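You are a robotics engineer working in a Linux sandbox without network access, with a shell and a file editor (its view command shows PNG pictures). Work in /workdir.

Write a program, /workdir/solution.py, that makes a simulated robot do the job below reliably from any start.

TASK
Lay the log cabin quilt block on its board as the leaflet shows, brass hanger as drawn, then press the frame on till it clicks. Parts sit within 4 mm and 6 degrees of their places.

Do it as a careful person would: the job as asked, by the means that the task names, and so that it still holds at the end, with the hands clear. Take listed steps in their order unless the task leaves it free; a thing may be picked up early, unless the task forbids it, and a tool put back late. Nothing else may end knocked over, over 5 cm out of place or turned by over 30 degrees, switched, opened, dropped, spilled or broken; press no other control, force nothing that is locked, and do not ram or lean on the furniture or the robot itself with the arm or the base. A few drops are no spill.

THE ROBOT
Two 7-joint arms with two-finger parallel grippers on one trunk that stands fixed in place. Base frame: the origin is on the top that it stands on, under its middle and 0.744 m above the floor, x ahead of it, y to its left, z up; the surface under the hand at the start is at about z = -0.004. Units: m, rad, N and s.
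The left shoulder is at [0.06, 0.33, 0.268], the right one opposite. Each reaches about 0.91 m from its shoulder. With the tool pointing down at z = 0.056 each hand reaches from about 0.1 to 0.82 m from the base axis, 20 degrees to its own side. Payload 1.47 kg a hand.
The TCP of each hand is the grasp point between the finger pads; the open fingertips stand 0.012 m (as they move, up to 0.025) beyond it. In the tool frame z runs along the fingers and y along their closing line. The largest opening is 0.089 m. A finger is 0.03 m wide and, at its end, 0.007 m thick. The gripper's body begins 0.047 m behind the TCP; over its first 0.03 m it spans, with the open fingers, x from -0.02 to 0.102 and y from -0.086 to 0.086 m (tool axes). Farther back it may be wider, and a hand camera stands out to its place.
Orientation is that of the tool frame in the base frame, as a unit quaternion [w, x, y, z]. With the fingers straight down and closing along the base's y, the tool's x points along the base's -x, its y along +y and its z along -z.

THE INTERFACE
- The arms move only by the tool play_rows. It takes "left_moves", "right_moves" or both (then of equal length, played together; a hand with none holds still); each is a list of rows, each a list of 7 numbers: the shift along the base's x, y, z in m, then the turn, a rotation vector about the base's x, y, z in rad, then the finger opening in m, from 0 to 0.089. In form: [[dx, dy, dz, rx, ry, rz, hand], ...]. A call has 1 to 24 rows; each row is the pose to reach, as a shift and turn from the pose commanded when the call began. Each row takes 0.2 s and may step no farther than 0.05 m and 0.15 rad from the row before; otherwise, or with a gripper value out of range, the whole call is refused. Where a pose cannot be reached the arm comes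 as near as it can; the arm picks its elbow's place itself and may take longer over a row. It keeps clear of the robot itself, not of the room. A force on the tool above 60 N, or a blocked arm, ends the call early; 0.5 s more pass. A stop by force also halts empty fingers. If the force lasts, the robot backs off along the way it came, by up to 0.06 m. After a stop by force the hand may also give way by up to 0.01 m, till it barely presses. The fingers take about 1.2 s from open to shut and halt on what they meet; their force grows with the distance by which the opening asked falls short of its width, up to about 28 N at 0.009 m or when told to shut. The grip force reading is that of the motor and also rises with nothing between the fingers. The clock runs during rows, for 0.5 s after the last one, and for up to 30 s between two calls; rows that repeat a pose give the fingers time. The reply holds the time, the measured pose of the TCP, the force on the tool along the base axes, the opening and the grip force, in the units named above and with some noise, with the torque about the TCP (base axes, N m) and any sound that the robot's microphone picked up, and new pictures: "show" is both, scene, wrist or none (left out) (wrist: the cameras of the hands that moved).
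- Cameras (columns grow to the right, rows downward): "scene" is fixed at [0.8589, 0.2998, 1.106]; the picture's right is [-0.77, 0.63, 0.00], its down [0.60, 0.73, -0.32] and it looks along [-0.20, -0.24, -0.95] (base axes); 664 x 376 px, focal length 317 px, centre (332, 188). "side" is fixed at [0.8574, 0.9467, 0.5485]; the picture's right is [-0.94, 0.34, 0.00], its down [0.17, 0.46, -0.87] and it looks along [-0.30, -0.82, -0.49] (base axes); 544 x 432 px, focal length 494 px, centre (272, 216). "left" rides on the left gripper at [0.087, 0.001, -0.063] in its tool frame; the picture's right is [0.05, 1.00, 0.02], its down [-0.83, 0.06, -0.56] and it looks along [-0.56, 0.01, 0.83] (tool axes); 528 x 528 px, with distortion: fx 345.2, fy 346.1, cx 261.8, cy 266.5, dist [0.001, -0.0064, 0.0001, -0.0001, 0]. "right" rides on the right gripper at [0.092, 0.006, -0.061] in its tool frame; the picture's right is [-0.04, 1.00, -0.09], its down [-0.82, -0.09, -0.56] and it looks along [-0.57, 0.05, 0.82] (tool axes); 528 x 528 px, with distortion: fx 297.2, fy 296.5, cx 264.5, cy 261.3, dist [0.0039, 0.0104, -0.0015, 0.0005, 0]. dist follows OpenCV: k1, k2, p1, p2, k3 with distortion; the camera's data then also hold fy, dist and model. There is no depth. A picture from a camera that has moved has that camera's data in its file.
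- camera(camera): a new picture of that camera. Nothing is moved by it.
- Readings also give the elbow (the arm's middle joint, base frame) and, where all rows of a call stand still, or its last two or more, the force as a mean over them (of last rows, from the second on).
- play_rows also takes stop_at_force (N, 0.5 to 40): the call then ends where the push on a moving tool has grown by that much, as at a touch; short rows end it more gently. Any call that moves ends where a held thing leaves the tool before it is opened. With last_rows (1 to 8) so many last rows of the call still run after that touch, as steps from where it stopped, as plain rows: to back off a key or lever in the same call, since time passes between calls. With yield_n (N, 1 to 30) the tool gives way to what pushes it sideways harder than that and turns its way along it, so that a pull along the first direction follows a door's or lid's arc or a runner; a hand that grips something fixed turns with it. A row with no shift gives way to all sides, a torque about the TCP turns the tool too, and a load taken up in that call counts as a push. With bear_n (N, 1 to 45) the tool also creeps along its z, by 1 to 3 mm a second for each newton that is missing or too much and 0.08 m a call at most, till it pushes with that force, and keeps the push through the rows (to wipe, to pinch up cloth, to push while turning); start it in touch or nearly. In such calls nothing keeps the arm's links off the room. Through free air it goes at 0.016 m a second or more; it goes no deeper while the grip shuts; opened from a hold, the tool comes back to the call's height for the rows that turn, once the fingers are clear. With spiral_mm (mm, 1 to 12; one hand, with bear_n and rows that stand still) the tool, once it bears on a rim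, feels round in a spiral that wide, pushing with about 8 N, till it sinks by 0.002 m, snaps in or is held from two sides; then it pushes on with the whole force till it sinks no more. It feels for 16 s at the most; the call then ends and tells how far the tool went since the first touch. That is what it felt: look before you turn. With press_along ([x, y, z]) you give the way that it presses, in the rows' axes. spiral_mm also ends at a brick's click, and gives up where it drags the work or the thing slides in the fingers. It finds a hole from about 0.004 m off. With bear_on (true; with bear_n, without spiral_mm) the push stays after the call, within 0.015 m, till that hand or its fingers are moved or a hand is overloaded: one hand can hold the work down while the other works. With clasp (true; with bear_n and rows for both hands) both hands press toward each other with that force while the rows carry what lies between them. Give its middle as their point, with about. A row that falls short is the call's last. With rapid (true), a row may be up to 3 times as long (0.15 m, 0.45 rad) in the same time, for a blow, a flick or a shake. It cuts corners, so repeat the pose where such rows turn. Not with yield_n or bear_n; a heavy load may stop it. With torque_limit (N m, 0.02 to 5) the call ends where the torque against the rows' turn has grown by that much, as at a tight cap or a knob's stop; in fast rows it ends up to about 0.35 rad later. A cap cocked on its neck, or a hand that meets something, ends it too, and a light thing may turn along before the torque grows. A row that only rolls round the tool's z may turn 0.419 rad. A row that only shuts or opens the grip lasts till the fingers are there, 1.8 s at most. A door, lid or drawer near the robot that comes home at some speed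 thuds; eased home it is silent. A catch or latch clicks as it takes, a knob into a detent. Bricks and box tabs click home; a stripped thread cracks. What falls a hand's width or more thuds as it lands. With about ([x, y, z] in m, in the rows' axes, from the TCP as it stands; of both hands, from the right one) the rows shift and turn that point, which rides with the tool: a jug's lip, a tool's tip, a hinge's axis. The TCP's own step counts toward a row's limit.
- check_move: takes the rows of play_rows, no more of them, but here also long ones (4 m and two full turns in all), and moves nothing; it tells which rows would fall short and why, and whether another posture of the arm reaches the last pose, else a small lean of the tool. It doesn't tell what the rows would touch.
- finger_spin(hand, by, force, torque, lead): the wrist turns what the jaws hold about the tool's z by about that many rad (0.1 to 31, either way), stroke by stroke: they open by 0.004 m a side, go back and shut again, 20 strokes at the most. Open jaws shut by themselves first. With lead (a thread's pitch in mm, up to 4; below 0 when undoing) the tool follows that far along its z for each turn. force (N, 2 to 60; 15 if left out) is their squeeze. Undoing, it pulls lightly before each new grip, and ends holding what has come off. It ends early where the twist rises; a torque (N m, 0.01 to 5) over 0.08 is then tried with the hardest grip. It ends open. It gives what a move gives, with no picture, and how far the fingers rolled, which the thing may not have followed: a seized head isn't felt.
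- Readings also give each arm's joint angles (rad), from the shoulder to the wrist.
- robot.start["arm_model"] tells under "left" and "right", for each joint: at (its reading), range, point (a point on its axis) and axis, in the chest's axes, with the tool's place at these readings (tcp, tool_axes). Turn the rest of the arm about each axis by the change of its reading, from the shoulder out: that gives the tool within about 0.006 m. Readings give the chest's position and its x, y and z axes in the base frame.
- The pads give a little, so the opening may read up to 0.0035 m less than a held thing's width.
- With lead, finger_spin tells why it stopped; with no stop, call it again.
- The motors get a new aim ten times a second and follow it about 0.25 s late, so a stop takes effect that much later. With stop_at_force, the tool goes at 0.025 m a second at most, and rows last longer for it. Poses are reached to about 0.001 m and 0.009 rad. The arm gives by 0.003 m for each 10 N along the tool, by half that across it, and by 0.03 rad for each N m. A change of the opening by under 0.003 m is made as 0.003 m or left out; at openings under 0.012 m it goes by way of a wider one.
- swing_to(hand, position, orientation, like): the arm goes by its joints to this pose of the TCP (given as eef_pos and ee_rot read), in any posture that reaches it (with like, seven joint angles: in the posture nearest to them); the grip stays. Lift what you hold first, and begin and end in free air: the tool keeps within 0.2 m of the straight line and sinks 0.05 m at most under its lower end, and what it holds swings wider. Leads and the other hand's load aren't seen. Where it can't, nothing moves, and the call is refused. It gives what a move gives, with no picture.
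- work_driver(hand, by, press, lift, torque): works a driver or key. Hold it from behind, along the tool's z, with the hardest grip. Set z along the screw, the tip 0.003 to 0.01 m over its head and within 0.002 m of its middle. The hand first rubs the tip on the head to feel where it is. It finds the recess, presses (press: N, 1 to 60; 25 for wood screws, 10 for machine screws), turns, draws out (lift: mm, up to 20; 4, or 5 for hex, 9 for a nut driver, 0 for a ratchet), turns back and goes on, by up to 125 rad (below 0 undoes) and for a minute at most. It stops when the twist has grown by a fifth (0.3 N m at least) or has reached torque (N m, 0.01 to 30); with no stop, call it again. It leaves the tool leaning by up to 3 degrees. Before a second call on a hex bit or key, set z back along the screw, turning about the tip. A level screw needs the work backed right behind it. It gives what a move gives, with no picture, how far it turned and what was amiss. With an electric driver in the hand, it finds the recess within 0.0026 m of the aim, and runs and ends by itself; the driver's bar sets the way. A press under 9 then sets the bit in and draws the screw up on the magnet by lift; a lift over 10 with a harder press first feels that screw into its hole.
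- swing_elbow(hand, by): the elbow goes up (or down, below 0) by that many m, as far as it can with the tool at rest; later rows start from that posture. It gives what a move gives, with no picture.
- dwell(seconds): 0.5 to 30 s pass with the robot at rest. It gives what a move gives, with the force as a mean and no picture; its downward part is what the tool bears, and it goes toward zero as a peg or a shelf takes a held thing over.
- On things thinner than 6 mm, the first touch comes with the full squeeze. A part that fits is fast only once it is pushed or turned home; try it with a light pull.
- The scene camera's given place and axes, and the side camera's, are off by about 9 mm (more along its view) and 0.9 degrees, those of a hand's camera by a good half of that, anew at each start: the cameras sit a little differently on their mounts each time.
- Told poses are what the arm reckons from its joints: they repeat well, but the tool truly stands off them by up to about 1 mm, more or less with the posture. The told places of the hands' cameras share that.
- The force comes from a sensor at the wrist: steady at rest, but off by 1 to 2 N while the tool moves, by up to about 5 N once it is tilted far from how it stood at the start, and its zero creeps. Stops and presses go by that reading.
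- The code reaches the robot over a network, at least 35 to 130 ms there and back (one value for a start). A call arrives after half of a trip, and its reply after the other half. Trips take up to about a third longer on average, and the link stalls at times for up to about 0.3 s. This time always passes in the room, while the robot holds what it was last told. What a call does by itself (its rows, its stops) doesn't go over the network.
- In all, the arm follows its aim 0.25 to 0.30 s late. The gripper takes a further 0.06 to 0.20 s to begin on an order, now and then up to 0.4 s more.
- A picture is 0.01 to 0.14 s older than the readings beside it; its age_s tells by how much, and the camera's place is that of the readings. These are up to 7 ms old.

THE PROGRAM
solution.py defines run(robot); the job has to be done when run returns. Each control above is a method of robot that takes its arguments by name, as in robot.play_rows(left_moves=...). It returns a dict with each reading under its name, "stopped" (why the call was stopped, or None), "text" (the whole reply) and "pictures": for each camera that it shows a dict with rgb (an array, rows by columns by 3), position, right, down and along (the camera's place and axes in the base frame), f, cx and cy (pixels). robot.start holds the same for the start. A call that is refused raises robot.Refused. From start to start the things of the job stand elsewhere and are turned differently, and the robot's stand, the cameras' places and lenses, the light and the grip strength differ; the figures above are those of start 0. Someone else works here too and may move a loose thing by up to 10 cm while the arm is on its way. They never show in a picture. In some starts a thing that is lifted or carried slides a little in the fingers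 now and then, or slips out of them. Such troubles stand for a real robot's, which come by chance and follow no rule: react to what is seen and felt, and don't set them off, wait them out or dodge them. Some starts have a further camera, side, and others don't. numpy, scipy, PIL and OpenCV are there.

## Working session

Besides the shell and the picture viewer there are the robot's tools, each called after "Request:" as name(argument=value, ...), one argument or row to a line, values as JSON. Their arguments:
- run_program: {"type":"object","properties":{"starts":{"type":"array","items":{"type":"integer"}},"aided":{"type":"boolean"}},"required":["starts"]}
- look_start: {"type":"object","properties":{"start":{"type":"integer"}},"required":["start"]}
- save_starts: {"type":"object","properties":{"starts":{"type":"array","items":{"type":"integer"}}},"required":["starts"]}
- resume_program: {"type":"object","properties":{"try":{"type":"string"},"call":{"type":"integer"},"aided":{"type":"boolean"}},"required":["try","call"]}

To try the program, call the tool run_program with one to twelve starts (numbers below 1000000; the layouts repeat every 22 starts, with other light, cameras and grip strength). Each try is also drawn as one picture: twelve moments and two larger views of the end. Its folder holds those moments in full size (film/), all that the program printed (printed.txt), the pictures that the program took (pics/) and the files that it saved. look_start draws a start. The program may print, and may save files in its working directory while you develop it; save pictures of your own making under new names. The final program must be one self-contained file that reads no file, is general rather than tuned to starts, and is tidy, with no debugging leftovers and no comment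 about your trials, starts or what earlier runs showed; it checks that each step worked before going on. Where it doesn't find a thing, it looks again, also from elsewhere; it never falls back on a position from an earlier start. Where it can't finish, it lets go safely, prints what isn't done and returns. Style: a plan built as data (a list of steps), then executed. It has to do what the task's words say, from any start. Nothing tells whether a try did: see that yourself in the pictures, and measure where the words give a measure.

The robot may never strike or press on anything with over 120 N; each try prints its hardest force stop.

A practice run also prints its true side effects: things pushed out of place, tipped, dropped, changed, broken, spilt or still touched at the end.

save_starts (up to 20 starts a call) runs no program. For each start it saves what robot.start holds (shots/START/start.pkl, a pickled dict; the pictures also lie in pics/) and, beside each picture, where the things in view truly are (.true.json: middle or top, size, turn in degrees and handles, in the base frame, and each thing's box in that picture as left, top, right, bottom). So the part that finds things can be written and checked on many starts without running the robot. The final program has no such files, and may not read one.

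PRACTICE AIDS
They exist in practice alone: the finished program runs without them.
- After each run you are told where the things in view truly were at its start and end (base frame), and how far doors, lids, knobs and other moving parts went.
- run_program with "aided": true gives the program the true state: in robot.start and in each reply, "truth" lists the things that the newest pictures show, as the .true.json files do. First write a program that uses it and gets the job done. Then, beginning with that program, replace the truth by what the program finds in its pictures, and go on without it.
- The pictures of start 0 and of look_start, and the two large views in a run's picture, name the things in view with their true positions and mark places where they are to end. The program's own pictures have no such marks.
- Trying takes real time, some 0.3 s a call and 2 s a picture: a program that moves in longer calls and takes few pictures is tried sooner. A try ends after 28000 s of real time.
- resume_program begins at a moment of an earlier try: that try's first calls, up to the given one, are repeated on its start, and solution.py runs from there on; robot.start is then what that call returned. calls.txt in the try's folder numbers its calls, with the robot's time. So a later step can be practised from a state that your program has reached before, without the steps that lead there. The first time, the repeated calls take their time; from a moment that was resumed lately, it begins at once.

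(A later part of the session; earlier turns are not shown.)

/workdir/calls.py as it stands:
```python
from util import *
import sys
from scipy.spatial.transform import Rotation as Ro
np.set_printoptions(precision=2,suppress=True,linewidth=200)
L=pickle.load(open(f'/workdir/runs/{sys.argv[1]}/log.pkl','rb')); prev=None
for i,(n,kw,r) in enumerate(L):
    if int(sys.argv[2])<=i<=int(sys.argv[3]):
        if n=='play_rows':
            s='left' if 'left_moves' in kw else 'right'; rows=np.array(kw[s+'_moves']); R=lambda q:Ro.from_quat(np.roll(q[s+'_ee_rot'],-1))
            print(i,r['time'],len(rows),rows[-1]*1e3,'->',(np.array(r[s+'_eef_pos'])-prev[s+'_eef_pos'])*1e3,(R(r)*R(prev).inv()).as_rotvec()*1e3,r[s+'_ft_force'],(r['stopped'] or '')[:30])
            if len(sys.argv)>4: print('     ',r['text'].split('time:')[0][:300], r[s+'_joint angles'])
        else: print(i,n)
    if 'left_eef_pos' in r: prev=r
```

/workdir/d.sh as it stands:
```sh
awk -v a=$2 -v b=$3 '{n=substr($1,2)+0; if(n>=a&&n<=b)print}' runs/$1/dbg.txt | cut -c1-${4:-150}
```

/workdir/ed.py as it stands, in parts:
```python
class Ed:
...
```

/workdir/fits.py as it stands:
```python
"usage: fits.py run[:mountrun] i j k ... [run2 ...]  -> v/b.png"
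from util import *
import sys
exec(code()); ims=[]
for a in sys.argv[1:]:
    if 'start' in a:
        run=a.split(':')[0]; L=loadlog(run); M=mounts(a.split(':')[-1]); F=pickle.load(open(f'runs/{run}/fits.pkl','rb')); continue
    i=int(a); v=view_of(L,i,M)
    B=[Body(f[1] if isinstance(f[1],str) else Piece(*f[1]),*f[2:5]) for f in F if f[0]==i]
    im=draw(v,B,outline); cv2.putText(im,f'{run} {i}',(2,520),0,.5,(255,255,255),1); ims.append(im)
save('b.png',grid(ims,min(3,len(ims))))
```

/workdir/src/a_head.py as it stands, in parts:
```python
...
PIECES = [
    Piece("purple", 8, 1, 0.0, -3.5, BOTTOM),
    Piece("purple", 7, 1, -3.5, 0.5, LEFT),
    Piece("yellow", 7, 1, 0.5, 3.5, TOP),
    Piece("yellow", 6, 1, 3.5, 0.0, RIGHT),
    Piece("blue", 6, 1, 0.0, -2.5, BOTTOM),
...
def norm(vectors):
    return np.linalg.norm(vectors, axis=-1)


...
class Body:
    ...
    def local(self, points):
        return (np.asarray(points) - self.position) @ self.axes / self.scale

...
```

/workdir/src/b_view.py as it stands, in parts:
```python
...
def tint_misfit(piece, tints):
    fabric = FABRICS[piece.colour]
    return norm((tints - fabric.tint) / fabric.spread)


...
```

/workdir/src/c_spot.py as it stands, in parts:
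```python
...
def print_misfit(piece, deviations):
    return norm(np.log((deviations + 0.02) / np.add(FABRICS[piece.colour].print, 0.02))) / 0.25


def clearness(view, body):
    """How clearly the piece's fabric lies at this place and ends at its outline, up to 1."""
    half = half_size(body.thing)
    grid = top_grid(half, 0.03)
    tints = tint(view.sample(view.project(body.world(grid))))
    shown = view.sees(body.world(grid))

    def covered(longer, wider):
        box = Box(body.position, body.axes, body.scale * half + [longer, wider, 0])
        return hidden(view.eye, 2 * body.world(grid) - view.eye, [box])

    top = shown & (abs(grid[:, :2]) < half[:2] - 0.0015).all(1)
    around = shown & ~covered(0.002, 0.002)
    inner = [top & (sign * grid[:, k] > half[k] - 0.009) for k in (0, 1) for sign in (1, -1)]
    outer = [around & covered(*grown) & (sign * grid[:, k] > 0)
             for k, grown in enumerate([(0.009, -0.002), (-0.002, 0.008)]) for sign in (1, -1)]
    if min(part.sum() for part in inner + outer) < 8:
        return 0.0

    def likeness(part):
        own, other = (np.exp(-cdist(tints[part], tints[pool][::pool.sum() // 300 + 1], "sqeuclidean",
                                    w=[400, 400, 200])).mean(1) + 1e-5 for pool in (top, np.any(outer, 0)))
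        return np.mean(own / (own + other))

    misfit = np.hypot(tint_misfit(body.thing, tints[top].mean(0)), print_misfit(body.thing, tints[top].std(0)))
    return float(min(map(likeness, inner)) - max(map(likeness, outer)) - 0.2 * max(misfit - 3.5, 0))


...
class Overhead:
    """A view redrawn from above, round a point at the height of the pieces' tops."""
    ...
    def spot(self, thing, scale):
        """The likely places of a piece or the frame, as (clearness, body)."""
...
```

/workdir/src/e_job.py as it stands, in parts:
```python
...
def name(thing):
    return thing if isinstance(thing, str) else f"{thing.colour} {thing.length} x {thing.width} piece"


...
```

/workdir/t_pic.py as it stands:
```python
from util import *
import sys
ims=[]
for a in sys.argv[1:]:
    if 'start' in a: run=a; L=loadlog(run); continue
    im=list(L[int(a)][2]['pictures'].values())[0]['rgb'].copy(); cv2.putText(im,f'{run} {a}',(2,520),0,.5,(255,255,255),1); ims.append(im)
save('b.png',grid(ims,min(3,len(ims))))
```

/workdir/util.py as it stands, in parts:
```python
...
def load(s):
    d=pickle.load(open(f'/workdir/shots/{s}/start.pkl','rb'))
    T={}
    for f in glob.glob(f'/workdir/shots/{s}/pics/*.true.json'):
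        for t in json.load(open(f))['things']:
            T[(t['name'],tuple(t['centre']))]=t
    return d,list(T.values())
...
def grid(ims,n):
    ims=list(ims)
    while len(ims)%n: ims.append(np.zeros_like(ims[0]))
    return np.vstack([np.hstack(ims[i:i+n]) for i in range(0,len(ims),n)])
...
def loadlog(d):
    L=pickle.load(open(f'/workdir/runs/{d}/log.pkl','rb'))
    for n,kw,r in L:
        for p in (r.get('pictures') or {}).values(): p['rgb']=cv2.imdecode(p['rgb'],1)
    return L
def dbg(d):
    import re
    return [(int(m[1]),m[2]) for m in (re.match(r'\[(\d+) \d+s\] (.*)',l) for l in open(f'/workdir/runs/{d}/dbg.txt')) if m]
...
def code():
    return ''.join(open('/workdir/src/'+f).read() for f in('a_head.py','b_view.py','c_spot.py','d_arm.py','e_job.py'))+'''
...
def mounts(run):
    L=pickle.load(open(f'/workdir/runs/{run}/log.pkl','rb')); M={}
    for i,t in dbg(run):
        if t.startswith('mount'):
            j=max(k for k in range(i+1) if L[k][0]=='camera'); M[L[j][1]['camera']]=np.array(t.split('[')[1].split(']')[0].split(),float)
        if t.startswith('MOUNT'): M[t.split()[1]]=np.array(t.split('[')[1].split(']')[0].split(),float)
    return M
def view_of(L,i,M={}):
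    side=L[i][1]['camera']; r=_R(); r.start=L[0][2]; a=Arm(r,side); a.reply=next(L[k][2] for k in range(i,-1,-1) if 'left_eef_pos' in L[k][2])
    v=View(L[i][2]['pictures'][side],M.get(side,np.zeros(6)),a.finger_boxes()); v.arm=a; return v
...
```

```bash
cd /workdir && cat util.py tr.py; python t_pic.py 025_start4 810 857 861 872 879 898 && python calls.py 025_start4 860 895 | cut -c1-200
```

```text
import pickle,json,glob,cv2,numpy as np
def load(s):
    d=pickle.load(open(f'/workdir/shots/{s}/start.pkl','rb'))
    T={}
    for f in glob.glob(f'/workdir/shots/{s}/pics/*.true.json'):
        for t in json.load(open(f))['things']:
            T[(t['name'],tuple(t['centre']))]=t
    return d,list(T.values())
def proj(p,X):
    X=np.asarray(X,float); R=np.array([p['right'],p['down'],p['along']])
    c=(X-p['position'])@R.T
    z=np.maximum(c[...,2],1e-3)
    x=c[...,0]/z;y=c[...,1]/z
    if 'dist' in p:
        k1,k2,p1,p2,k3=p['dist']; r=x*x+y*y; g=1+k1*r+k2*r*r+k3*r**3
        x,y=x*g+2*p1*x*y+p2*(r+2*x*x),y*g+p1*(r+2*y*y)+2*p2*x*y
    return np.stack([p['f']*x+p['cx'],p.get('fy',p['f'])*y+p['cy']],-1)
def rect(p,o,a,b,w,h,interp=cv2.INTER_CUBIC):
    j,i=np.meshgrid(np.arange(w),np.arange(h))
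    X=np.asarray(o)+j[...,None]*np.asarray(a)+i[...,None]*np.asarray(b)
    uv=proj(p,X).astype(np.float32)
    return cv2.remap(p['rgb'],uv[...,0],uv[...,1],interp)
def grid(ims,n):
    ims=list(ims)
    while len(ims)%n: ims.append(np.zeros_like(ims[0]))
    return np.vstack([np.hstack(ims[i:i+n]) for i in range(0,len(ims),n)])
def save(name,im): cv2.imwrite('/workdir/v/'+name,np.ascontiguousarray(im[:,:,::-1]) if im.ndim==3 else im)
def truth(s):
    "pieces in PIECES order, board, frame, leaflet"
    T=json.load(open(f'/workdir/shots/{s}/pics/000_scene.true.json'))['things']
    P=[t for t in T if t['name'] in('hearth square','quilt strip')]
    return P[::-1],{t['name']:t for t in load(s)[1]}
def loadlog(d):
    L=pickle.load(open(f'/workdir/runs/{d}/log.pkl','rb'))
    for n,kw,r in L:
        for p in (r.get('pictures') or {}).values(): p['rgb']=cv2.imdecode(p['rgb'],1)
    return L
def dbg(d):
    import re
    return [(int(m[1]),m[2]) for m in (re.match(r'\[(\d+) \d+s\] (.*)',l) for l in open(f'/workdir/runs/{d}/dbg.txt')) if m]
def draw(v,bodies,outline,col=(0,255,0),im=None,k=1):
    im=cv2.resize(v.picture['rgb'],None,fx=k,fy=k,interpolation=cv2.INTER_CUBIC) if im is None else im
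    for b in bodies:
        for p in v.project(b.world(outline(v,b).point)): cv2.circle(im,tuple(np.round(((p+.5)*k-.5)*16).astype(int).tolist()),12,col,-1,cv2.LINE_AA,4)
    return im
def crop(im,p,r,size,label=''):
    c=cv2.resize(cv2.getRectSubPix(im,(2*r,2*r),tuple(map(float,p))),(size,size))
    for th,co in((3,(0,0,0)),(1,(255,255,255))): cv2.putText(c,label,(2,12),0,.4,co,th)
    return c
def code():
    return ''.join(open('/workdir/src/'+f).read() for f in('a_head.py','b_view.py','c_spot.py','d_arm.py','e_job.py'))+'''
np.set_printoptions(precision=4,suppress=True,linewidth=200)
class _R: pass
def mounts(run):
    L=pickle.load(open(f'/workdir/runs/{run}/log.pkl','rb')); M={}
    for i,t in dbg(run):
        if t.startswith('mount'):
            j=max(k for k in range(i+1) if L[k][0]=='camera'); M[L[j][1]['camera']]=np.array(t.split('[')[1].split(']')[0].split(),float)
        if t.startswith('MOUNT'): M[t.split()[1]]=np.array(t.split('[')[1].split(']')[0].split(),float)
    return M
def view_of(L,i,M={}):
    side=L[i][1]['camera']; r=_R(); r.start=L[0][2]; a=Arm(r,side); a.reply=next(L[k][2] for k in range(i,-1,-1) if 'left_eef_pos' in L[k][2])
    v=View(L[i][2]['pictures'][side],M.get(side,np.zeros(6)),a.finger_boxes()); v.arm=a; return v
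'''
"tr.py RUN i j : true offsets of laid pieces from their snug seats (along, outward, up, yaw, tilt), when they change"
from util import *
import sys
exec(code())
run=sys.argv[1]; L=pickle.load(open(f'runs/{run}/log.pkl','rb')); F=pickle.load(open(f'runs/{run}/fits.pkl','rb')); j=Bench.__new__(Bench); last={}
for i in range(int(sys.argv[2]),min(len(L),int(sys.argv[3])+1)):
    f=[f for f in F if f[0]==i and f[1]=='board' and f[5]>.4]
    if not f: continue
    f=max(f,key=lambda f:f[5]); j.board=Body(*f[1:5]); out=[]
    T=[t for t in L[i][2]['truth'] if t['name'] in('quilt strip','hearth square')]
    for p in PIECES:
        s=j.seat(p); o=j.board.axes@(p.out if any(p.out) else Y)
        for t in T:
            d=np.array(t['centre'])-s.position
            if norm(d)<.012: out.append(f"{p.colour[:2]}{p.length}({d@np.cross(Z,o)*1e3:.0f},{d@o*1e3:.0f}"+(f",z{d[2]*1e3:.0f}" if abs(d[2])>.0014 else '')+(f",T{t['tilt']}" if t['tilt'] else '')+')')
    b=[np.array(t['centre'])-j.board.world([0,.012,0]) for t in L[i][2]['truth'] if t['name']=='backing board']
    print(i,(j.board.position[:2]*1e3).round(1),b and (b[0][:2]*1e3).round(1),*out[-int(sys.argv[4]) if len(sys.argv)>4 else 0:])
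860 1387.7 3 [ 0.    0.    0.    0.    0.    0.   12.04] -> [0. 0. 0.] [0. 0. 0.] [1.0, -0.5, -0.5] 
861 camera
862 1389.1 3 [ 0.    0.   45.    0.    0.    0.   12.04] -> [-0.1 -0.4 45.4] [-0.51 -1.93  0.01] [1.1, -0.2, -0.9] 
863 1389.9 1 [ 0.    0.    0.22  0.    0.    0.   12.04] -> [-0.3  0.1 -0.8] [ 0.51  1.93 -0.01] [1.1, -0.3, -0.7] 
864 1391.0 2 [ -1.18  -0.24   0.69  -6.63 -11.39 -13.94  12.04] -> [-1.1  0.2  1. ] [ -6.57 -16.91  -8.19] [0.9, -0.3, -1.0] 
865 1393.2 8 [  -9.49  -16.05   -8.51  731.68 -432.59   -0.     12.04] -> [ -9.7 -16.4  -8.3] [ 730.78 -430.     -2.21] [2.1, -0.7, -1.2] 
866 1396.6 16 [  0.     0.   -60.1   -0.     0.     0.    12.04] -> [  0.4   0.3 -44.6] [0. 0. 0.] [1.7, -0.4, -0.6] stopped in row 14 (right hand)
867 1397.5 1 [ 0.    0.    3.   -0.    0.    0.   12.04] -> [0.  0.  3.1] [-1.52  1.27 -1.99] [1.8, -0.7, -1.1] 
868 1398.9 3 [ 0.   0.   0.   0.   0.   0.  20.5] -> [ 0.   0.  -0.1] [ 1.52 -1.27  1.99] [2.1, -0.9, -0.9] 
869 1400.1 3 [ -9.84 -16.    16.5    0.    -0.     0.    20.5 ] -> [ -9.8 -16.7  16.7] [-1.27  2.25  0.55] [1.9, -0.7, -1.2] 
870 1401.2 2 [ 0.    0.   50.73 -0.   -0.   -0.   20.5 ] -> [-0.6  0.9 50.2] [0. 0. 0.] [2.2, -0.5, -1.2] 
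871 1404.0 11 [  25.95   24.37   58.   -631.88  575.7  -351.89   89.  ] -> [26.3 23.6 58.4] [-624.4   571.65 -350.2 ] [1.1, 0.0, -0.6] 
872 camera
873 1407.4 2 [ -1.1   16.52 -32.94   0.     0.   264.64  89.  ] -> [ -0.7  17.2 -32.5] [ -6.57   5.43 263.89] [1.5, -0.4, -0.3] 
874 1409.8 3 [ 0.  0.  0.  0.  0. -0.  0.] -> [-0.4 -0.5 -0.7] [0. 0. 0.] [1.2, -0.6, -0.4] 
875 1410.8 1 [ -0.  -0. -30.   0.   0.   0.   0.] -> [ -0.2   0.2 -29.9] [0. 0. 0.] [1.4, 0.2, -0.9] 
876 1414.4 15 [  0.   0. -60.   0.   0.  -0.   0.] -> [  0.8  -0.1 -51. ] [0. 0. 0.] [1.0, 0.0, 0.0] stopped in row 15 (right hand)
877 1415.2 1 [-0.12  0.2   8.32  0.    0.    0.    0.  ] -> [-0.7 -0.1  7.7] [0. 0. 0.] [1.1, -0.4, -0.7] 
878 1417.1 3 [ 0.    0.    0.    0.    0.    0.   25.04] -> [0.3 0.3 0.3] [0. 0. 0.] [1.3, -0.5, -0.6] 
879 camera
880 1418.4 2 [ 0.42  0.27  0.    0.    0.   26.37 25.04] -> [ 0.  -0.1 -0.1] [ 0.03  0.1  25.3 ] [1.1, -0.5, -0.4] 
881 1420.0 4 [  0.    -0.   -15.5    0.     0.    -0.    25.04] -> [ 0.6  0.9 -9.3] [ 1.29 -2.52  0.01] [1.0, -0.6, -0.6] stopped in row 4 (right hand):
882 1420.8 1 [ 0.   -0.   39.32  0.    0.    0.   25.04] -> [-1.2 -1.1 38.3] [-1.9   0.61 -1.91] [1.1, -0.2, -0.6] 
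883 1421.6 1 [10.83 15.02  0.    0.    0.   -0.   25.04] -> [12.  15.2  0.9] [-0.    0.01  1.9 ] [0.9, -0.7, -0.8] 
884 1423.4 3 [0. 0. 0. 0. 0. 0. 0.] -> [-0.3  0.2 -0.2] [0. 0. 0.] [0.8, -0.7, -0.9] 
885 1424.3 1 [  0.   0. -30.   0.   0.  -0.   0.] -> [  0.2   0.5 -29.4] [0. 0. 0.] [1.2, -0.2, -1.2] 
886 1425.7 4 [  0.   0. -16.   0.   0.   0.   0.] -> [ 0.2 -0.2 -7.9] [0. 0. 0.] [1.3, -0.5, 0.2] stopped in row 4 (right hand):
887 1426.5 1 [ 0.   0.  37.6  0.   0.  -0.   0. ] -> [-1.2 -0.5 37. ] [0. 0. 0.] [0.6, -0.2, -0.9] 
888 1427.4 1 [-10.83 -15.02   0.     0.     0.     0.     0.  ] -> [-10.1 -14.5  -0.1] [ 1.9  -0.61  0.  ] [0.7, -0.3, -0.7] 
889 1428.2 1 [  0.   0. -30.   0.   0.   0.   0.] -> [  0.3   0.1 -29. ] [0. 0. 0.] [1.4, -0.3, -0.4] 
890 1429.7 4 [  0.  -0. -16.   0.   0.  -0.   0.] -> [ 0.1 -0.1 -8.2] [-0.    0.01  1.9 ] [1.6, -0.4, 0.2] stopped in row 4 (right hand):
891 1430.9 3 [ 0. -0. -2.  0.  0.  0.  0.] -> [ 0.5  0.1 -0.1] [ 1.91 -0.61  0.  ] [1.0, 0.0, 3.4] 
892 1436.0 22 [-12.3  -17.08   0.     0.     0.     0.     0.  ] -> [-11.8 -16.2   0.2] [ 1.91 -0.61  0.  ] [1.4, 0.7, 2.8] 
893 1436.8 1 [-0.57 -0.76  0.    0.    0.    0.    0.  ] -> [-0.5 -0.5  0. ] [-2.52 -1.29  0.  ] [1.4, 0.8, 2.6] 
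894 1439.8 12 [6.43 8.92 0.   0.   0.   0.   0.  ] -> [5.5 7.8 0. ] [-1.29  2.52 -0.01] [0.8, -1.3, 3.3] 
895 1440.8 1 [ 0.  0. 20.  0.  0. -0.  0.] -> [-0.6 -0.2 18.3] [-0.61 -1.91  0.01] [1.2, -0.2, -0.4] 
```

View /workdir/v/b.png

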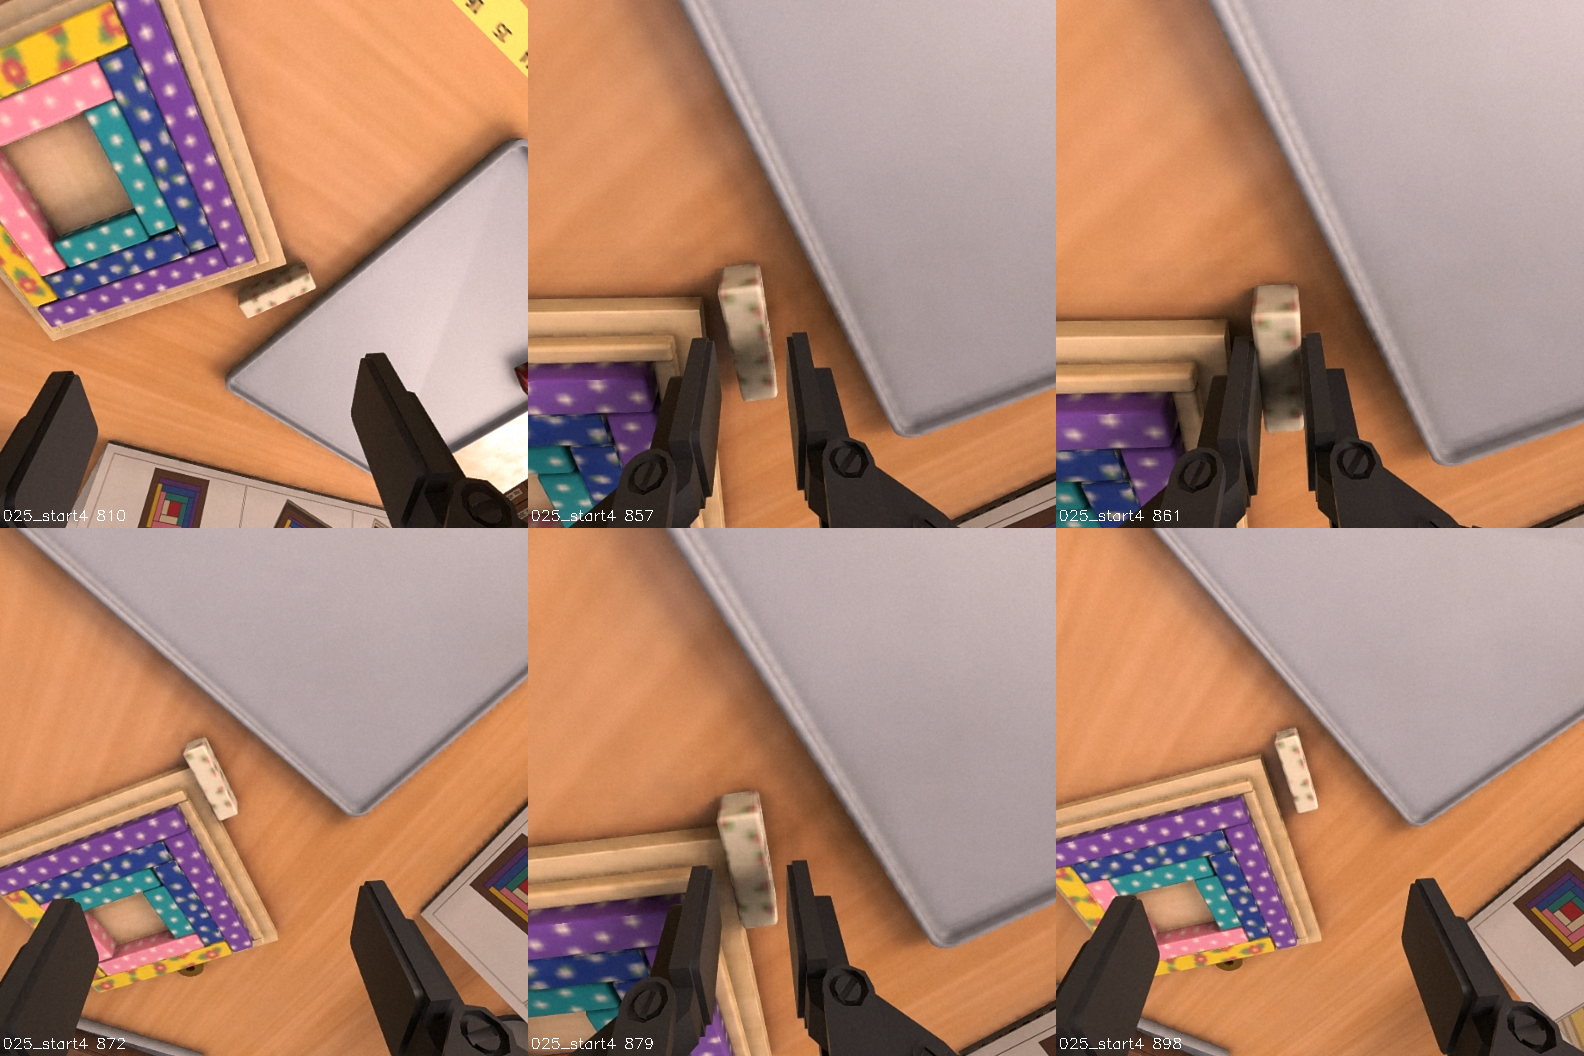

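```bash
cd /workdir && sh d.sh 025_start17 655 830 130 | grep -v -E "held|slip|board" | cut -d' ' -f1,3-
```

```text
[655    hover 0.89 2.58 [0.4114 0.3488 0.    ] -0.0008
[658    gap 0.0197 0.0194 8.3
[663 Couldn't lay the pink 4 x 1 piece yet: INJECTED [0.527, -0.02, 0.019] tilt 0
[664 LAY pink 4 x 1 piece
[671    close left 0.48 [ 0.5515 -0.0979  0.0108] [   2.2737 -106.8621  -45.2533]
[677    close right 0.68 [0.5038 0.0322 0.0307] [-47.7527 130.1128  19.8618]
[681    top -11.75 11.3
[686    spot 0.013 (array([ 0.5701, -0.1998, -0.0003]), 1.57)
[692    hover 0.34 1.41 [-4.6612  0.0455  0.    ] 0.0309
[699    room True
[706 Couldn't lay the pink 4 x 1 piece yet: the fingers had no room beside it
[707 LAY pink 4 x 1 piece
[743    close left 0.25 [ 0.5507 -0.0984  0.0109] [1.2963 0.8754 4.921 ]
[749    close right 0.81 [0.5212 0.0232 0.0386] [-31.5259 122.6815  30.2288]
[755    close left 0.37 [ 0.552  -0.0974  0.0115] [  30.8452 -120.5714  -27.077 ]
[757    close left 0.24 [ 0.5509 -0.0985  0.0111] [-1.5787 -2.6599  2.6393]
[757 Couldn't lay the pink 4 x 1 piece yet: the pink 4 x 1 piece wasn't found
[758 LAY pink 4 x 1 piece
[760    close left 0.31 [0.504  0.0413 0.0345] [ 9.27    3.2428 15.5618]
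[786    close right 0.64 [0.5228 0.027  0.0402] [-29.125  126.8501  31.3575]
[792    close left 0.45 [0.5048 0.0382 0.0367] [-18.003   11.1356  -3.5157]
[794    close left 0.41 [0.5129 0.0332 0.0313] [-38.2475 127.2123  25.8974]
[796    close left 0.2 [0.5045 0.0412 0.0334] [-8.3364  8.0402  2.0369]
[796 Couldn't lay the pink 4 x 1 piece yet: the pink 4 x 1 piece wasn't found
[797 LAY pink 4 x 1 piece
[830    close left 0.25 [ 0.5508 -0.0971  0.011 ] [-0.5567 -0.1499  0.326 ]
```

```bash
cd /workdir && sh d.sh 025_start20 915 1120 130 | grep -v -E "held|slip|square" | cut -d' ' -f1,3-
```

```text
[916    board [0.97, 0.97] [0.261  0.1513] -0.0002
[916    laid 0.73 [-0.0059 -0.3857] -0.0067
[916      fabric 1.8
[916    laid 0.75 [-0.5973  0.2372] 0.0014
[916      fabric 1.8
[916    laid 0.63 [ 0.1466 -0.4242] -0.0044
[916      fabric 1.7
[916    laid 0.62 [-0.0723  0.051 ] -0.0019
[916      fabric 1.7
[916    laid 0.5 [-1.2058  0.973 ] 0.0004
[916      fabric 1.2
[916    laid 0.78 [-1.3789 -0.5009] 0.0047
[916      fabric 1.2
[916    laid 0.88 [0.4832 0.517 ] -0.0052
[916      fabric 1.6
[916    laid 0.45 [ 1.089  -0.5808] 0.0204
[916      fabric 1.4
[916    laid 0.73 [0.0406 0.8973] -0.013
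[916      fabric 1.7
[916    laid 0.34 [-1.3546  1.0823] -0.0252
[916      fabric 1.7
[916    laid 0.83 [-0.112  -0.6032] -0.0098
[916      fabric 1.2
[916    laid 0.72 [-0.2794 -0.7383] -0.0141
[916      fabric 1.3
[916    laid 0.53 [-0.1563 -0.041 ] 0.0155
[916      fabric 1.7
[916 LAY frame
[920    close left 0.88 [0.4887 0.3347 0.004 ] [-0.5284  0.1469 -1.679 ]
[924    top -0.87 9.84
[927    hover 0.77 0.87 [-0.7441 -0.0364  0.    ] 0.0018
[930    gap 0.0228 0.0229 8.0
[935 Couldn't set the frame on yet: INJECTED [0.551, 0.224, 0.02] tilt 3
[936 LAY frame
[938    close left 0.66 [0.5483 0.2276 0.0044] [-24.4061  56.7186 -47.8973]
[940    close left 0.73 [0.5486 0.2264 0.0038] [ 0.2621 -1.1881 -0.6085]
[944    top 5.33 15.84
[949    spot 0.086 (array([ 0.5946,  0.4426, -0.0006]), 1.31)
[955    hover 0.39 0.49 [-8.3727 -2.3488  0.    ] 0.021
[958    gap 0.0228 0.0229 11.9
[963    put [0.5945 0.443  0.0117]
[968    close left 0.75 [0.5971 0.4487 0.0141] [2.6451 5.7851 3.0852]
[972    top -3.12 17.71
[977    spot 0.131 (array([ 0.609 ,  0.2338, -0.0006]), 2.88)
[983    hover 0.32 0.42 [ 6.1425 -0.0789  0.    ] 0.012
[986    gap 0.0228 0.0229 12.5
[989 LAY frame
[991    close left 0.69 [0.5923 0.4516 0.0031] [ -7.167   -4.4666 -53.217 ]
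[995    top 7.3 17.12
[1000    spot 0.109 (array([ 0.5642,  0.252 , -0.0006]), 1.31)
[1006    hover 0.35 0.45 [7.6345 4.7048 0.    ] 0.02
[1009    gap 0.0228 0.0229 12.1
[1014    put [0.5647 0.2521 0.0185]
[1019    close left 0.73 [0.5661 0.2472 0.0139] [ 1.3296 -4.975  -3.959 ]
[1023    top -5.97 14.64
[1028    spot 0.098 (array([ 0.5986,  0.4498, -0.0006]), 1.31)
[1034    hover 0.62 0.72 [2.732  1.9287 0.    ] 0.0095
[1037    gap 0.0228 0.0229 11.8
[1042    put [0.5989 0.4496 0.0116]
[1047    close left 0.67 [0.6003 0.4452 0.0033] [ 1.3487 -4.3657 -7.6426]
[1051    top 7.59 17.64
[1056    spot 0.113 (array([ 0.5695,  0.2485, -0.0006]), 1.31)
[1062    hover 0.35 0.45 [6.0487 3.8301 0.    ] 0.0124
[1065    gap 0.0228 0.0229 13.2
[1070    put [0.5693 0.2486 0.0148]
[1075    close left 0.76 [0.571 0.244 0.014] [ 1.7859 -4.5408 -0.1957]
[1079    top -6.07 14.64
[1084    spot 0.087 (array([ 0.5928,  0.4514, -0.0006]), 1.31)
[1090    hover 0.54 0.64 [3.1918 1.7469 0.    ] 0.0157
[1093    gap 0.0228 0.0229 13.2
[1098    put [0.5934 0.4517 0.0121]
[1100 Couldn't set the frame on yet: it doesn't come to lie where it can be taken
[1101 LAY frame
[1103    close left 0.64 [0.5952 0.4465 0.0031] [ 1.7506 -5.1869 -8.3927]
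[1107    top 7.74 17.54
[1112    spot 0.107 (array([ 0.5303,  0.2569, -0.0006]), 1.31)
[1118    hover 0.31 0.41 [5.2657 3.4009 0.    ] 0.0136
```

```bash
cd /workdir && python - <<'E'
from util import *
L=pickle.load(open('runs/025_start17/log.pkl','rb'))
print([i for i in range(660,760) if L[i][0]=='camera'])
E
python fits.py 025_start17 666 677 692 025_start20 949 968 977
```

```text
[663, 671, 677, 686, 692, 714, 716, 720, 723, 726, 731, 734, 737, 743, 749, 755, 757]Traceback (most recent call last):
  File "/workdir/fits.py", line 8, in <module>
    i=int(a); v=view_of(L,i,M)
                ~~~~~~~^^^^^^^
  File "<string>", line 1587, in view_of
KeyError: 'camera'
```

View /workdir/v/b.png

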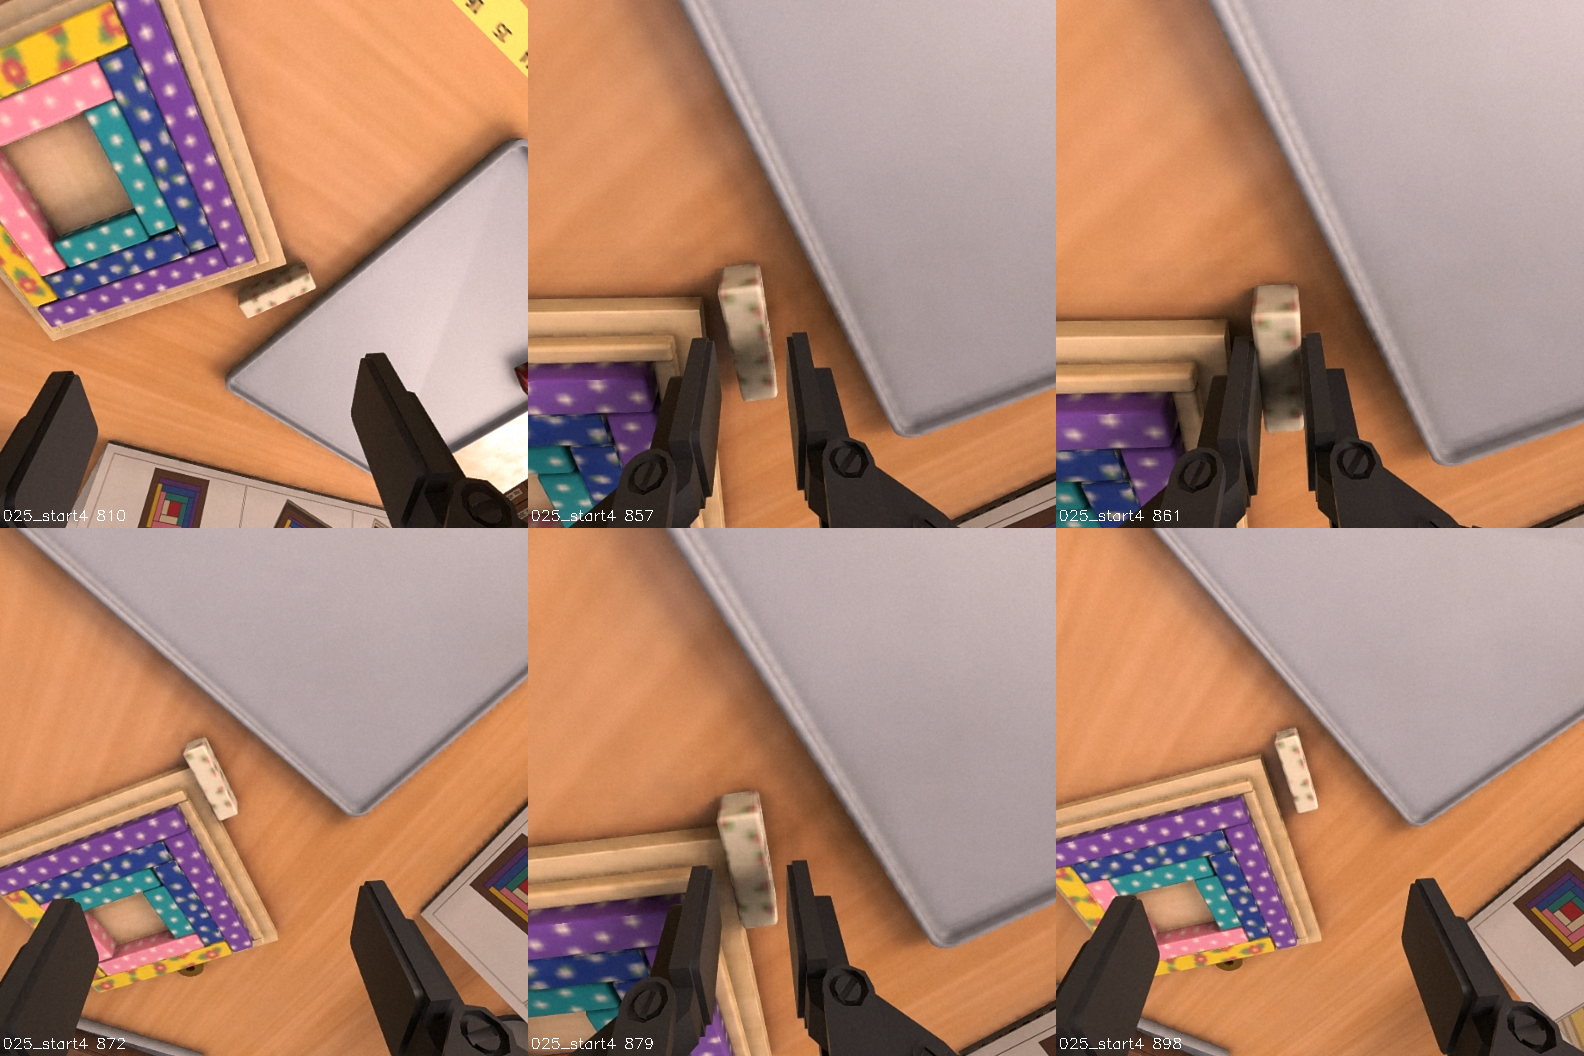

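```bash
cd /workdir && python t_pic.py 025_start17 671 677 749 025_start20 949 968 977
```

```text
(no output)
```

View /workdir/v/b.png

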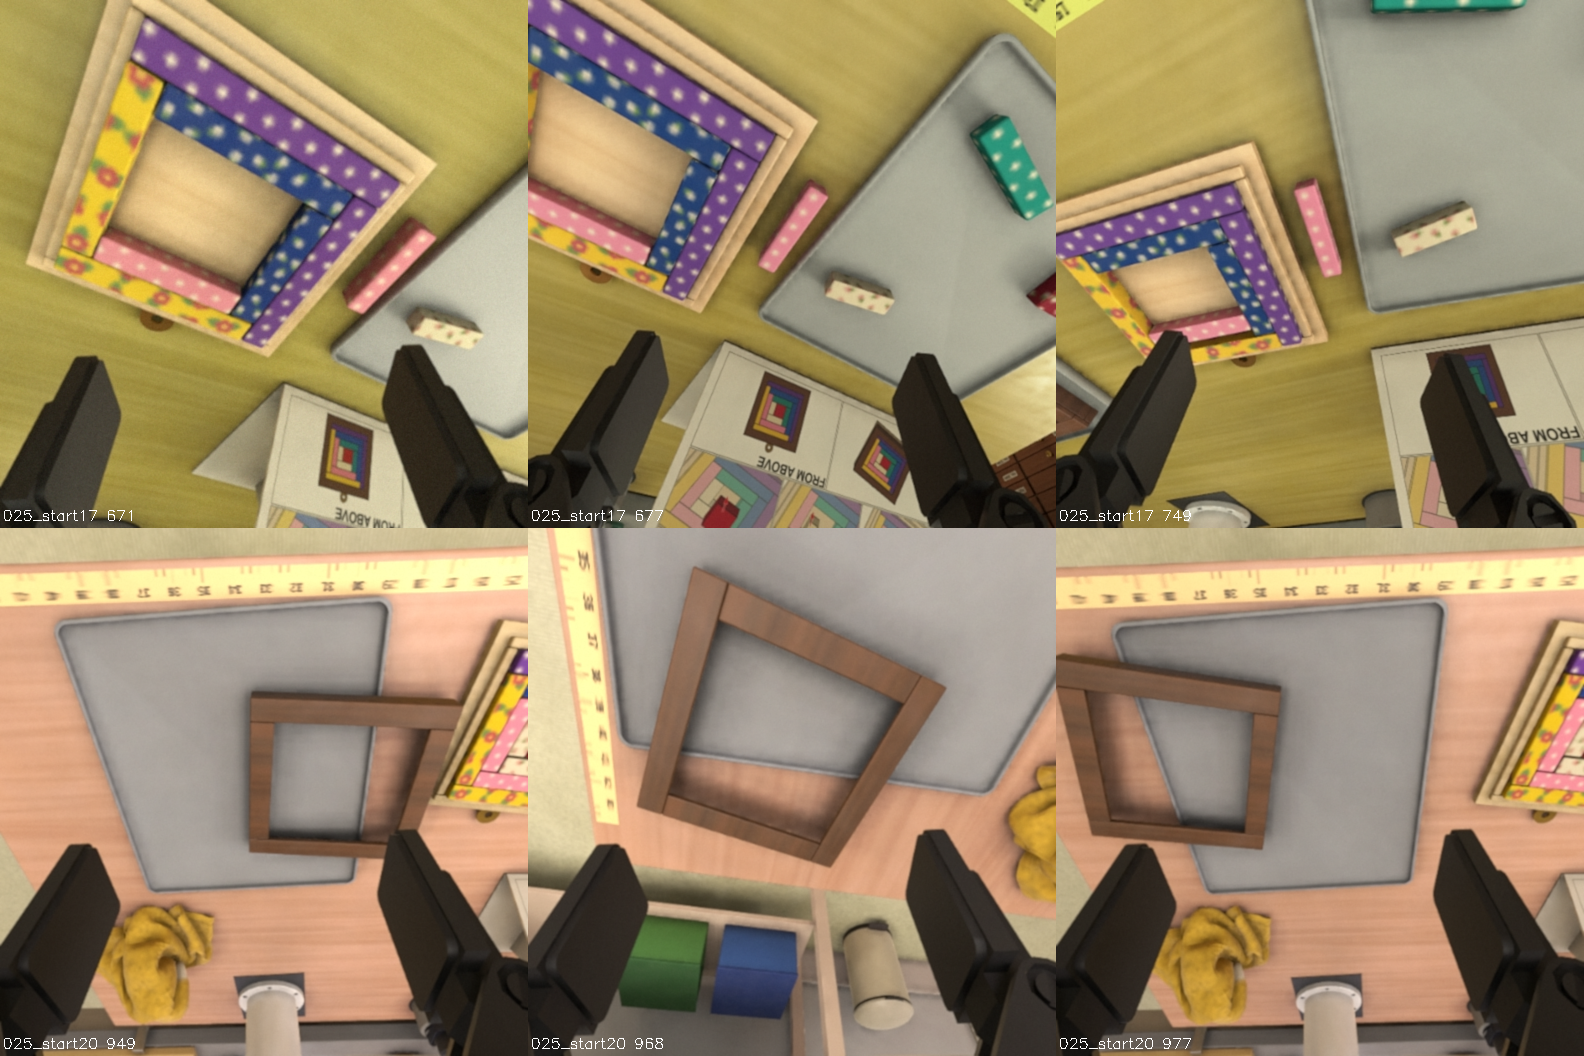

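```bash
cd /workdir && cat t_tum.py; cat > t_side.py <<'E'
from util import *
import sys
src=code().replace("    return float(min(map(likeness, inner))","    LAST[:]=[np.array(list(map(likeness, inner))).round(2),np.array(list(map(likeness, outer))).round(2),round(float(tint_misfit(body.thing, tints[top].mean(0))),1), round(float(print_misfit(body.thing, tints[top].std(0))),1),tints[top].std(0).round(2)]\n    return float(min(map(likeness, inner))")
LAST=[]; exec(src)
for run in sys.argv[1:]:
    L=loadlog(run); M=mounts(run); ck=pickle.load(open(sorted(glob.glob(f'runs/{run}/ck*.pkl'))[0],'rb')); sc=ck['board'][3]; n=0
    for i,t in dbg(run):
        if 'close' in t and L[i][0]=='camera':
            for T in L[i][2]['truth']:
                if T['name']=='quilt strip' and 80<T['tilt']<100 and n<7:
                    lay=[x for k,x in dbg(run) if k<=i and x.startswith('LAY')][-1]; p=[p for p in PIECES if name(p) in lay]
                    if not p or abs(max(T['size'])/sc/.02-p[0].length)>.4: continue
                    v=view_of(L,i,M); c=np.array(T['centre']); n+=1
                    F=[f for f in Overhead(v,c+Z*.01,.13).spot(p[0],sc) if norm((f[1].position-c)[:2])<.015]
                    if not F: print(run,i,'none'); continue
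                    s,b=max(F,key=lambda f:f[0]); clearness(v,b); print(run[4:],i,p[0].colour,round(s,2),(b.local(c)*1e3).round(1),*LAST)
E
python t_side.py 025_start17 025_start4 025_start14
```

```text
from util import *
import sys,re
exec(code())
C=[]
for run in sys.argv[1:]:
    run=run.split('/')[-1]; L=pickle.load(open(f'runs/{run}/log.pkl','rb')); M=mounts(run); D=dbg(run)
    m=[t for i,t in D if t.startswith('mount')][-1]; sc=float(m.split(']')[2].split()[0]); z=float(m.split(']')[1].split()[-1])
    for i,t in D:
        if 'INJECTED' not in t or 'frame' in t: continue
        p=next(p for p in PIECES if name(p) in t); k=next(k for k in range(i+1,len(L)) if L[k][0]=='camera')
        for q in L[k][2]['pictures'].values(): q['rgb']=cv2.imdecode(q['rgb'],1)
        v=view_of(L,k,M); c=v.arm.pose.position+v.arm.pose.axes[:,0]*-.01
        f=sorted([x for up in(0,.012,.024) for x in Overhead(v,at_height(c,z+TRAY_FLOOR+THICK*sc+up),.13).spot(p,sc)],key=lambda f:-f[0])
        if not f: print(run,k,'none'); continue
        s,b=f[0]; T=min([t for t in L[k][2]['truth'] if t['name'] in('hearth square','quilt strip') and abs(t['size'][0]-p.length*.02*sc)<.006],key=lambda t:norm(t['centre']-b.position))
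        b2,q=refine(v,b,(.01,.005,.015,0,.2,.05,0),(7,5,3,2)); s2=clearness(v,b2)
        print(run,k,name(p),T['tilt'],round(s,2),(b.local(T['centre'])*1e3).round(),'|',round(s2,2),round(q,2),(b2.local(T['centre'])*1e3).round(),round(np.degrees(b2.axes[2,0])))
        if s<.85: C.append(crop(draw(v,[b2],outline,(255,0,0),draw(v,[b],outline,k=2),2),v.project(b.position)*2,260,330,f"{run} {k} {s:.2f} {s2:.2f}"))
if C: save('a.png',grid(C[:10],5))
start17 671 pink 0.52 [ 0.9 -3.6  3.1] [0.96 0.95 1.   0.9 ] [0.   0.   0.01 0.  ] 1.9 5.0 [0.08 0.04 0.22]
start17 677 pink 0.29 [ 0.5 -0.2 -1.9] [0.9  1.   0.94 1.  ] [0. 0. 0. 0.] 1.7 6.4 [0.08 0.1  0.24]
start17 743 pink 0.25 [ 0.7 -0.3 -1.8] [0.85 1.   1.   0.93] [0.1  0.07 0.04 0.04] 2.3 5.5 [0.08 0.11 0.17]
start17 749 pink 0.32 [ 1.1 -0.3 -2.3] [0.88 1.   1.   0.95] [0.09 0.08 0.02 0.02] 1.5 5.6 [0.08 0.12 0.17]
start17 755 pink 0.37 [ 2.   0.9 -2.5] [0.96 0.96 1.   0.91] [0.   0.   0.01 0.12] 2.0 5.2 [0.07 0.04 0.23]
start17 757 pink 0.25 [ 0.9 -0.4 -1.9] [0.87 1.   1.   0.94] [0.1  0.07 0.02 0.03] 2.6 5.5 [0.08 0.11 0.17]
start17 760 pink 0.0 [12.6 -1.9 -2.1] [0.97 0.89 0.91 0.93] [0.   0.82 0.   0.01] 5.1 6.9 [0.09 0.18 0.17]
start4 810 cream 0.5 [ 0.5 -1.7  2. ] [0.99 0.92 0.92 0.93] [0.   0.   0.   0.07] 1.8 4.9 [0.06 0.04 0.27]
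start4 812 cream 0.48 [-0.1 -0.1 -0.5] [0.92 1.   0.9  1.  ] [0.   0.   0.   0.04] 1.9 5.1 [0.07 0.06 0.25]
start4 843 cream 0.4 [ 0.5  0.7 -1.7] [0.91 0.96 0.93 0.97] [0.   0.   0.   0.08] 1.9 5.3 [0.06 0.05 0.28]
start4 848 cream 0.42 [ 0.2  0.9 -0.8] [0.94 0.97 0.99 0.94] [0.   0.02 0.   0.06] 1.9 5.5 [0.05 0.04 0.33]
start4 850 cream 0.52 [ 0.8 -1.1 -2.3] [0.89 0.94 0.97 0.94] [0.   0.   0.01 0.08] 1.0 4.8 [0.08 0.04 0.22]
start4 872 cream 0.88 [ 0.1 -1.6 -1.2] [0.94 0.98 0.94 0.97] [0.   0.   0.   0.06] 1.4 1.9 [0.04 0.03 0.12]
start4 898 cream 0.24 [-0.4  1.  -0.8] [0.9  0.97 1.   0.87] [0.   0.01 0.02 0.15] 1.9 5.6 [0.07 0.04 0.32]
start14 208 yellow 0.64 [-0.2 -1.1 -2.5] [0.87 0.87 0.74 0.98] [0. 0. 0. 0.] 1.3 3.8 [0.15 0.42 0.2 ]
start14 229 yellow 0.65 [-0.4  2.4 -2.6] [0.89 0.86 0.96 0.84] [0.19 0.09 0.06 0.11] 0.9 2.0 [0.15 0.43 0.08]
start14 251 yellow 0.71 [-0.8  2.5 -2.3] [0.88 0.9  0.96 0.85] [0.14 0.07 0.06 0.13] 0.9 2.0 [0.15 0.43 0.08]
start14 273 yellow 0.67 [-0.   2.9 -2.2] [0.88 0.91 0.96 0.87] [0.2  0.05 0.06 0.1 ] 1.0 2.0 [0.15 0.42 0.08]
start14 296 yellow 0.74 [-0.7  0.1 -3. ] [1.   0.83 0.76 0.99] [0.03 0.   0.   0.01] 1.1 2.5 [0.15 0.42 0.13]
start14 318 yellow 0.59 [-1.   0.1 -2.4] [0.92 0.84 0.72 0.99] [0. 0. 0. 0.] 1.2 3.9 [0.15 0.43 0.21]
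start14 340 yellow 0.91 [ 1.  -2.3 -2.9] [0.93 1.   0.96 0.98] [0.01 0.02 0.01 0.  ] 1.3 2.1 [0.15 0.41 0.11]
```

```bash
cd /workdir && cat ed.py t_close.py; cp -r src src_bak025; python - <<'E'
from ed import Ed
e=Ed('c_spot.py')
e('''    misfit = np.hypot(tint_misfit(body.thing, tints[top].mean(0)), print_misfit(body.thing, tints[top].std(0)))
    return''','''    # A strip on its side is narrower, so the fabric may be missing along either edge.
    misfit = min(np.hypot(tint_misfit(body.thing, part.mean(0)), print_misfit(body.thing, part.std(0)))
                 for part in (tints[top & (sign * grid[:, 1] < half[1] - 0.0055)] for sign in (0, 1, -1)))
    return''')
E
python t_side.py 025_start17 025_start4 | cut -c1-45
```

```text
class Ed:
    def __init__(s,p): s.p='/workdir/src/'+p; s.s=open(s.p).read()
    def __call__(s,a,b):
        assert s.s.count(a)==1,(s.s.count(a),a)
        s.s=s.s.replace(a,b); open(s.p,'w').write(s.s); return s
    def between(s,a,b,new):
        i=s.s.index(a); j=s.s.index(b,i); s.s=s.s[:i]+new+s.s[j:]; open(s.p,'w').write(s.s); return s
from util import *
import sys,time
exec(code())
R=[];C=[]
for run in sys.argv[1:]:
    run=run.split('/')[-1]; L=loadlog(run); M=mounts(run); D=dbg(run)
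    m=[t for i,t in D if t.startswith('mount')][-1]; sc=float(m.split(']')[2].split()[0]); z=float(m.split(']')[1].split()[-1])
    for i,t in D:
        if not t.strip().startswith('close') or L[i][1]['camera'] not in M: continue
        v=view_of(L,i,M); T=[t for t in L[i][2]['truth'] if t['name'] in('hearth square','quilt strip')]; P0=truth(int(run.split('start')[1])%22)[0]
        for p,t0 in zip(PIECES,P0):
            t=[t for t in T if norm(np.subtract(t['centre'],t0['centre'])[:2])<.004]
            if not t: continue
            c=np.array(t[0]['centre']); tb=Body(p,c,turned(Z*np.radians(t[0]['yaw'])),sc)
            if norm((c-v.eye)[:2])/(v.eye-c)[2]>.75 or not v.sees(tb.world(np.array([[1,0,1],[-1,0,1]])*half_size(p)),margin=15).all(): continue
            f=sorted(Overhead(v,at_height(c,z+TRAY_FLOOR+THICK*sc),.13).spot(p,sc),key=lambda f:-f[0]); s,b=f[0] if f else (-9,tb); e=tb.local(b.position)*1e3
            bad=max([s for s,b in f if norm(b.position-c)>.02],default=0); R.append((PIECES.index(p),s,bad,*e))
            if s<.75 or abs(e[:2]).max()>3.5 or bad>.7: C.append(crop(draw(v,[b],outline,k=2),v.project(b.position)*2,200,260,f"{run} {i} {s:.2f} {bad:.1f} {e.round(1)}"))
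R=np.array(R); np.set_printoptions(precision=2)
for k in FABRICS:
    g=R[[PIECES[int(i)].colour==k for i in R[:,0]]]
    if len(g): print(k,len(g),'clear',np.percentile(g[:,1],[0,10,50]),'bad',g[:,2].max().round(2),'rms',np.sqrt((g[:,3:]**2).mean(0)),'max',abs(g[:,3:]).max(0))
if C: save('a.png',grid(C[:18],6))
print(len(C))
start17 671 pink 0.89 [ 0.9 -3.6  3.1] [0.96 
start17 677 pink 0.67 [ 1.2 -2.4 -2.8] [0.83 
start17 743 pink 0.75 [ 0.6 -0.3 -1.6] [0.85 
start17 749 pink 0.74 [ 0.8  1.  -1.9] [0.87 
start17 755 pink 0.79 [ 2.   0.9 -2.5] [0.96 
start17 757 pink 0.77 [ 1.  -0.4 -2. ] [0.87 
start17 760 pink 0.0 [12.6 -1.9 -2.1] [0.97 0
start4 810 cream 0.86 [ 0.6 -0.4  0.5] [0.99 
start4 812 cream 0.67 [-0.1 -0.2 -0.7] [0.89 
start4 843 cream 0.79 [ 0.5  0.7 -1.7] [0.91 
start4 848 cream 0.88 [ 0.3  1.1 -1.1] [0.94 
start4 850 cream 0.8 [ 0.8 -1.1 -2.3] [0.89 0
start4 872 cream 0.88 [ 0.1 -1.6 -1.2] [0.94 
start4 898 cream 0.72 [-0.4  1.  -0.8] [0.9  
```

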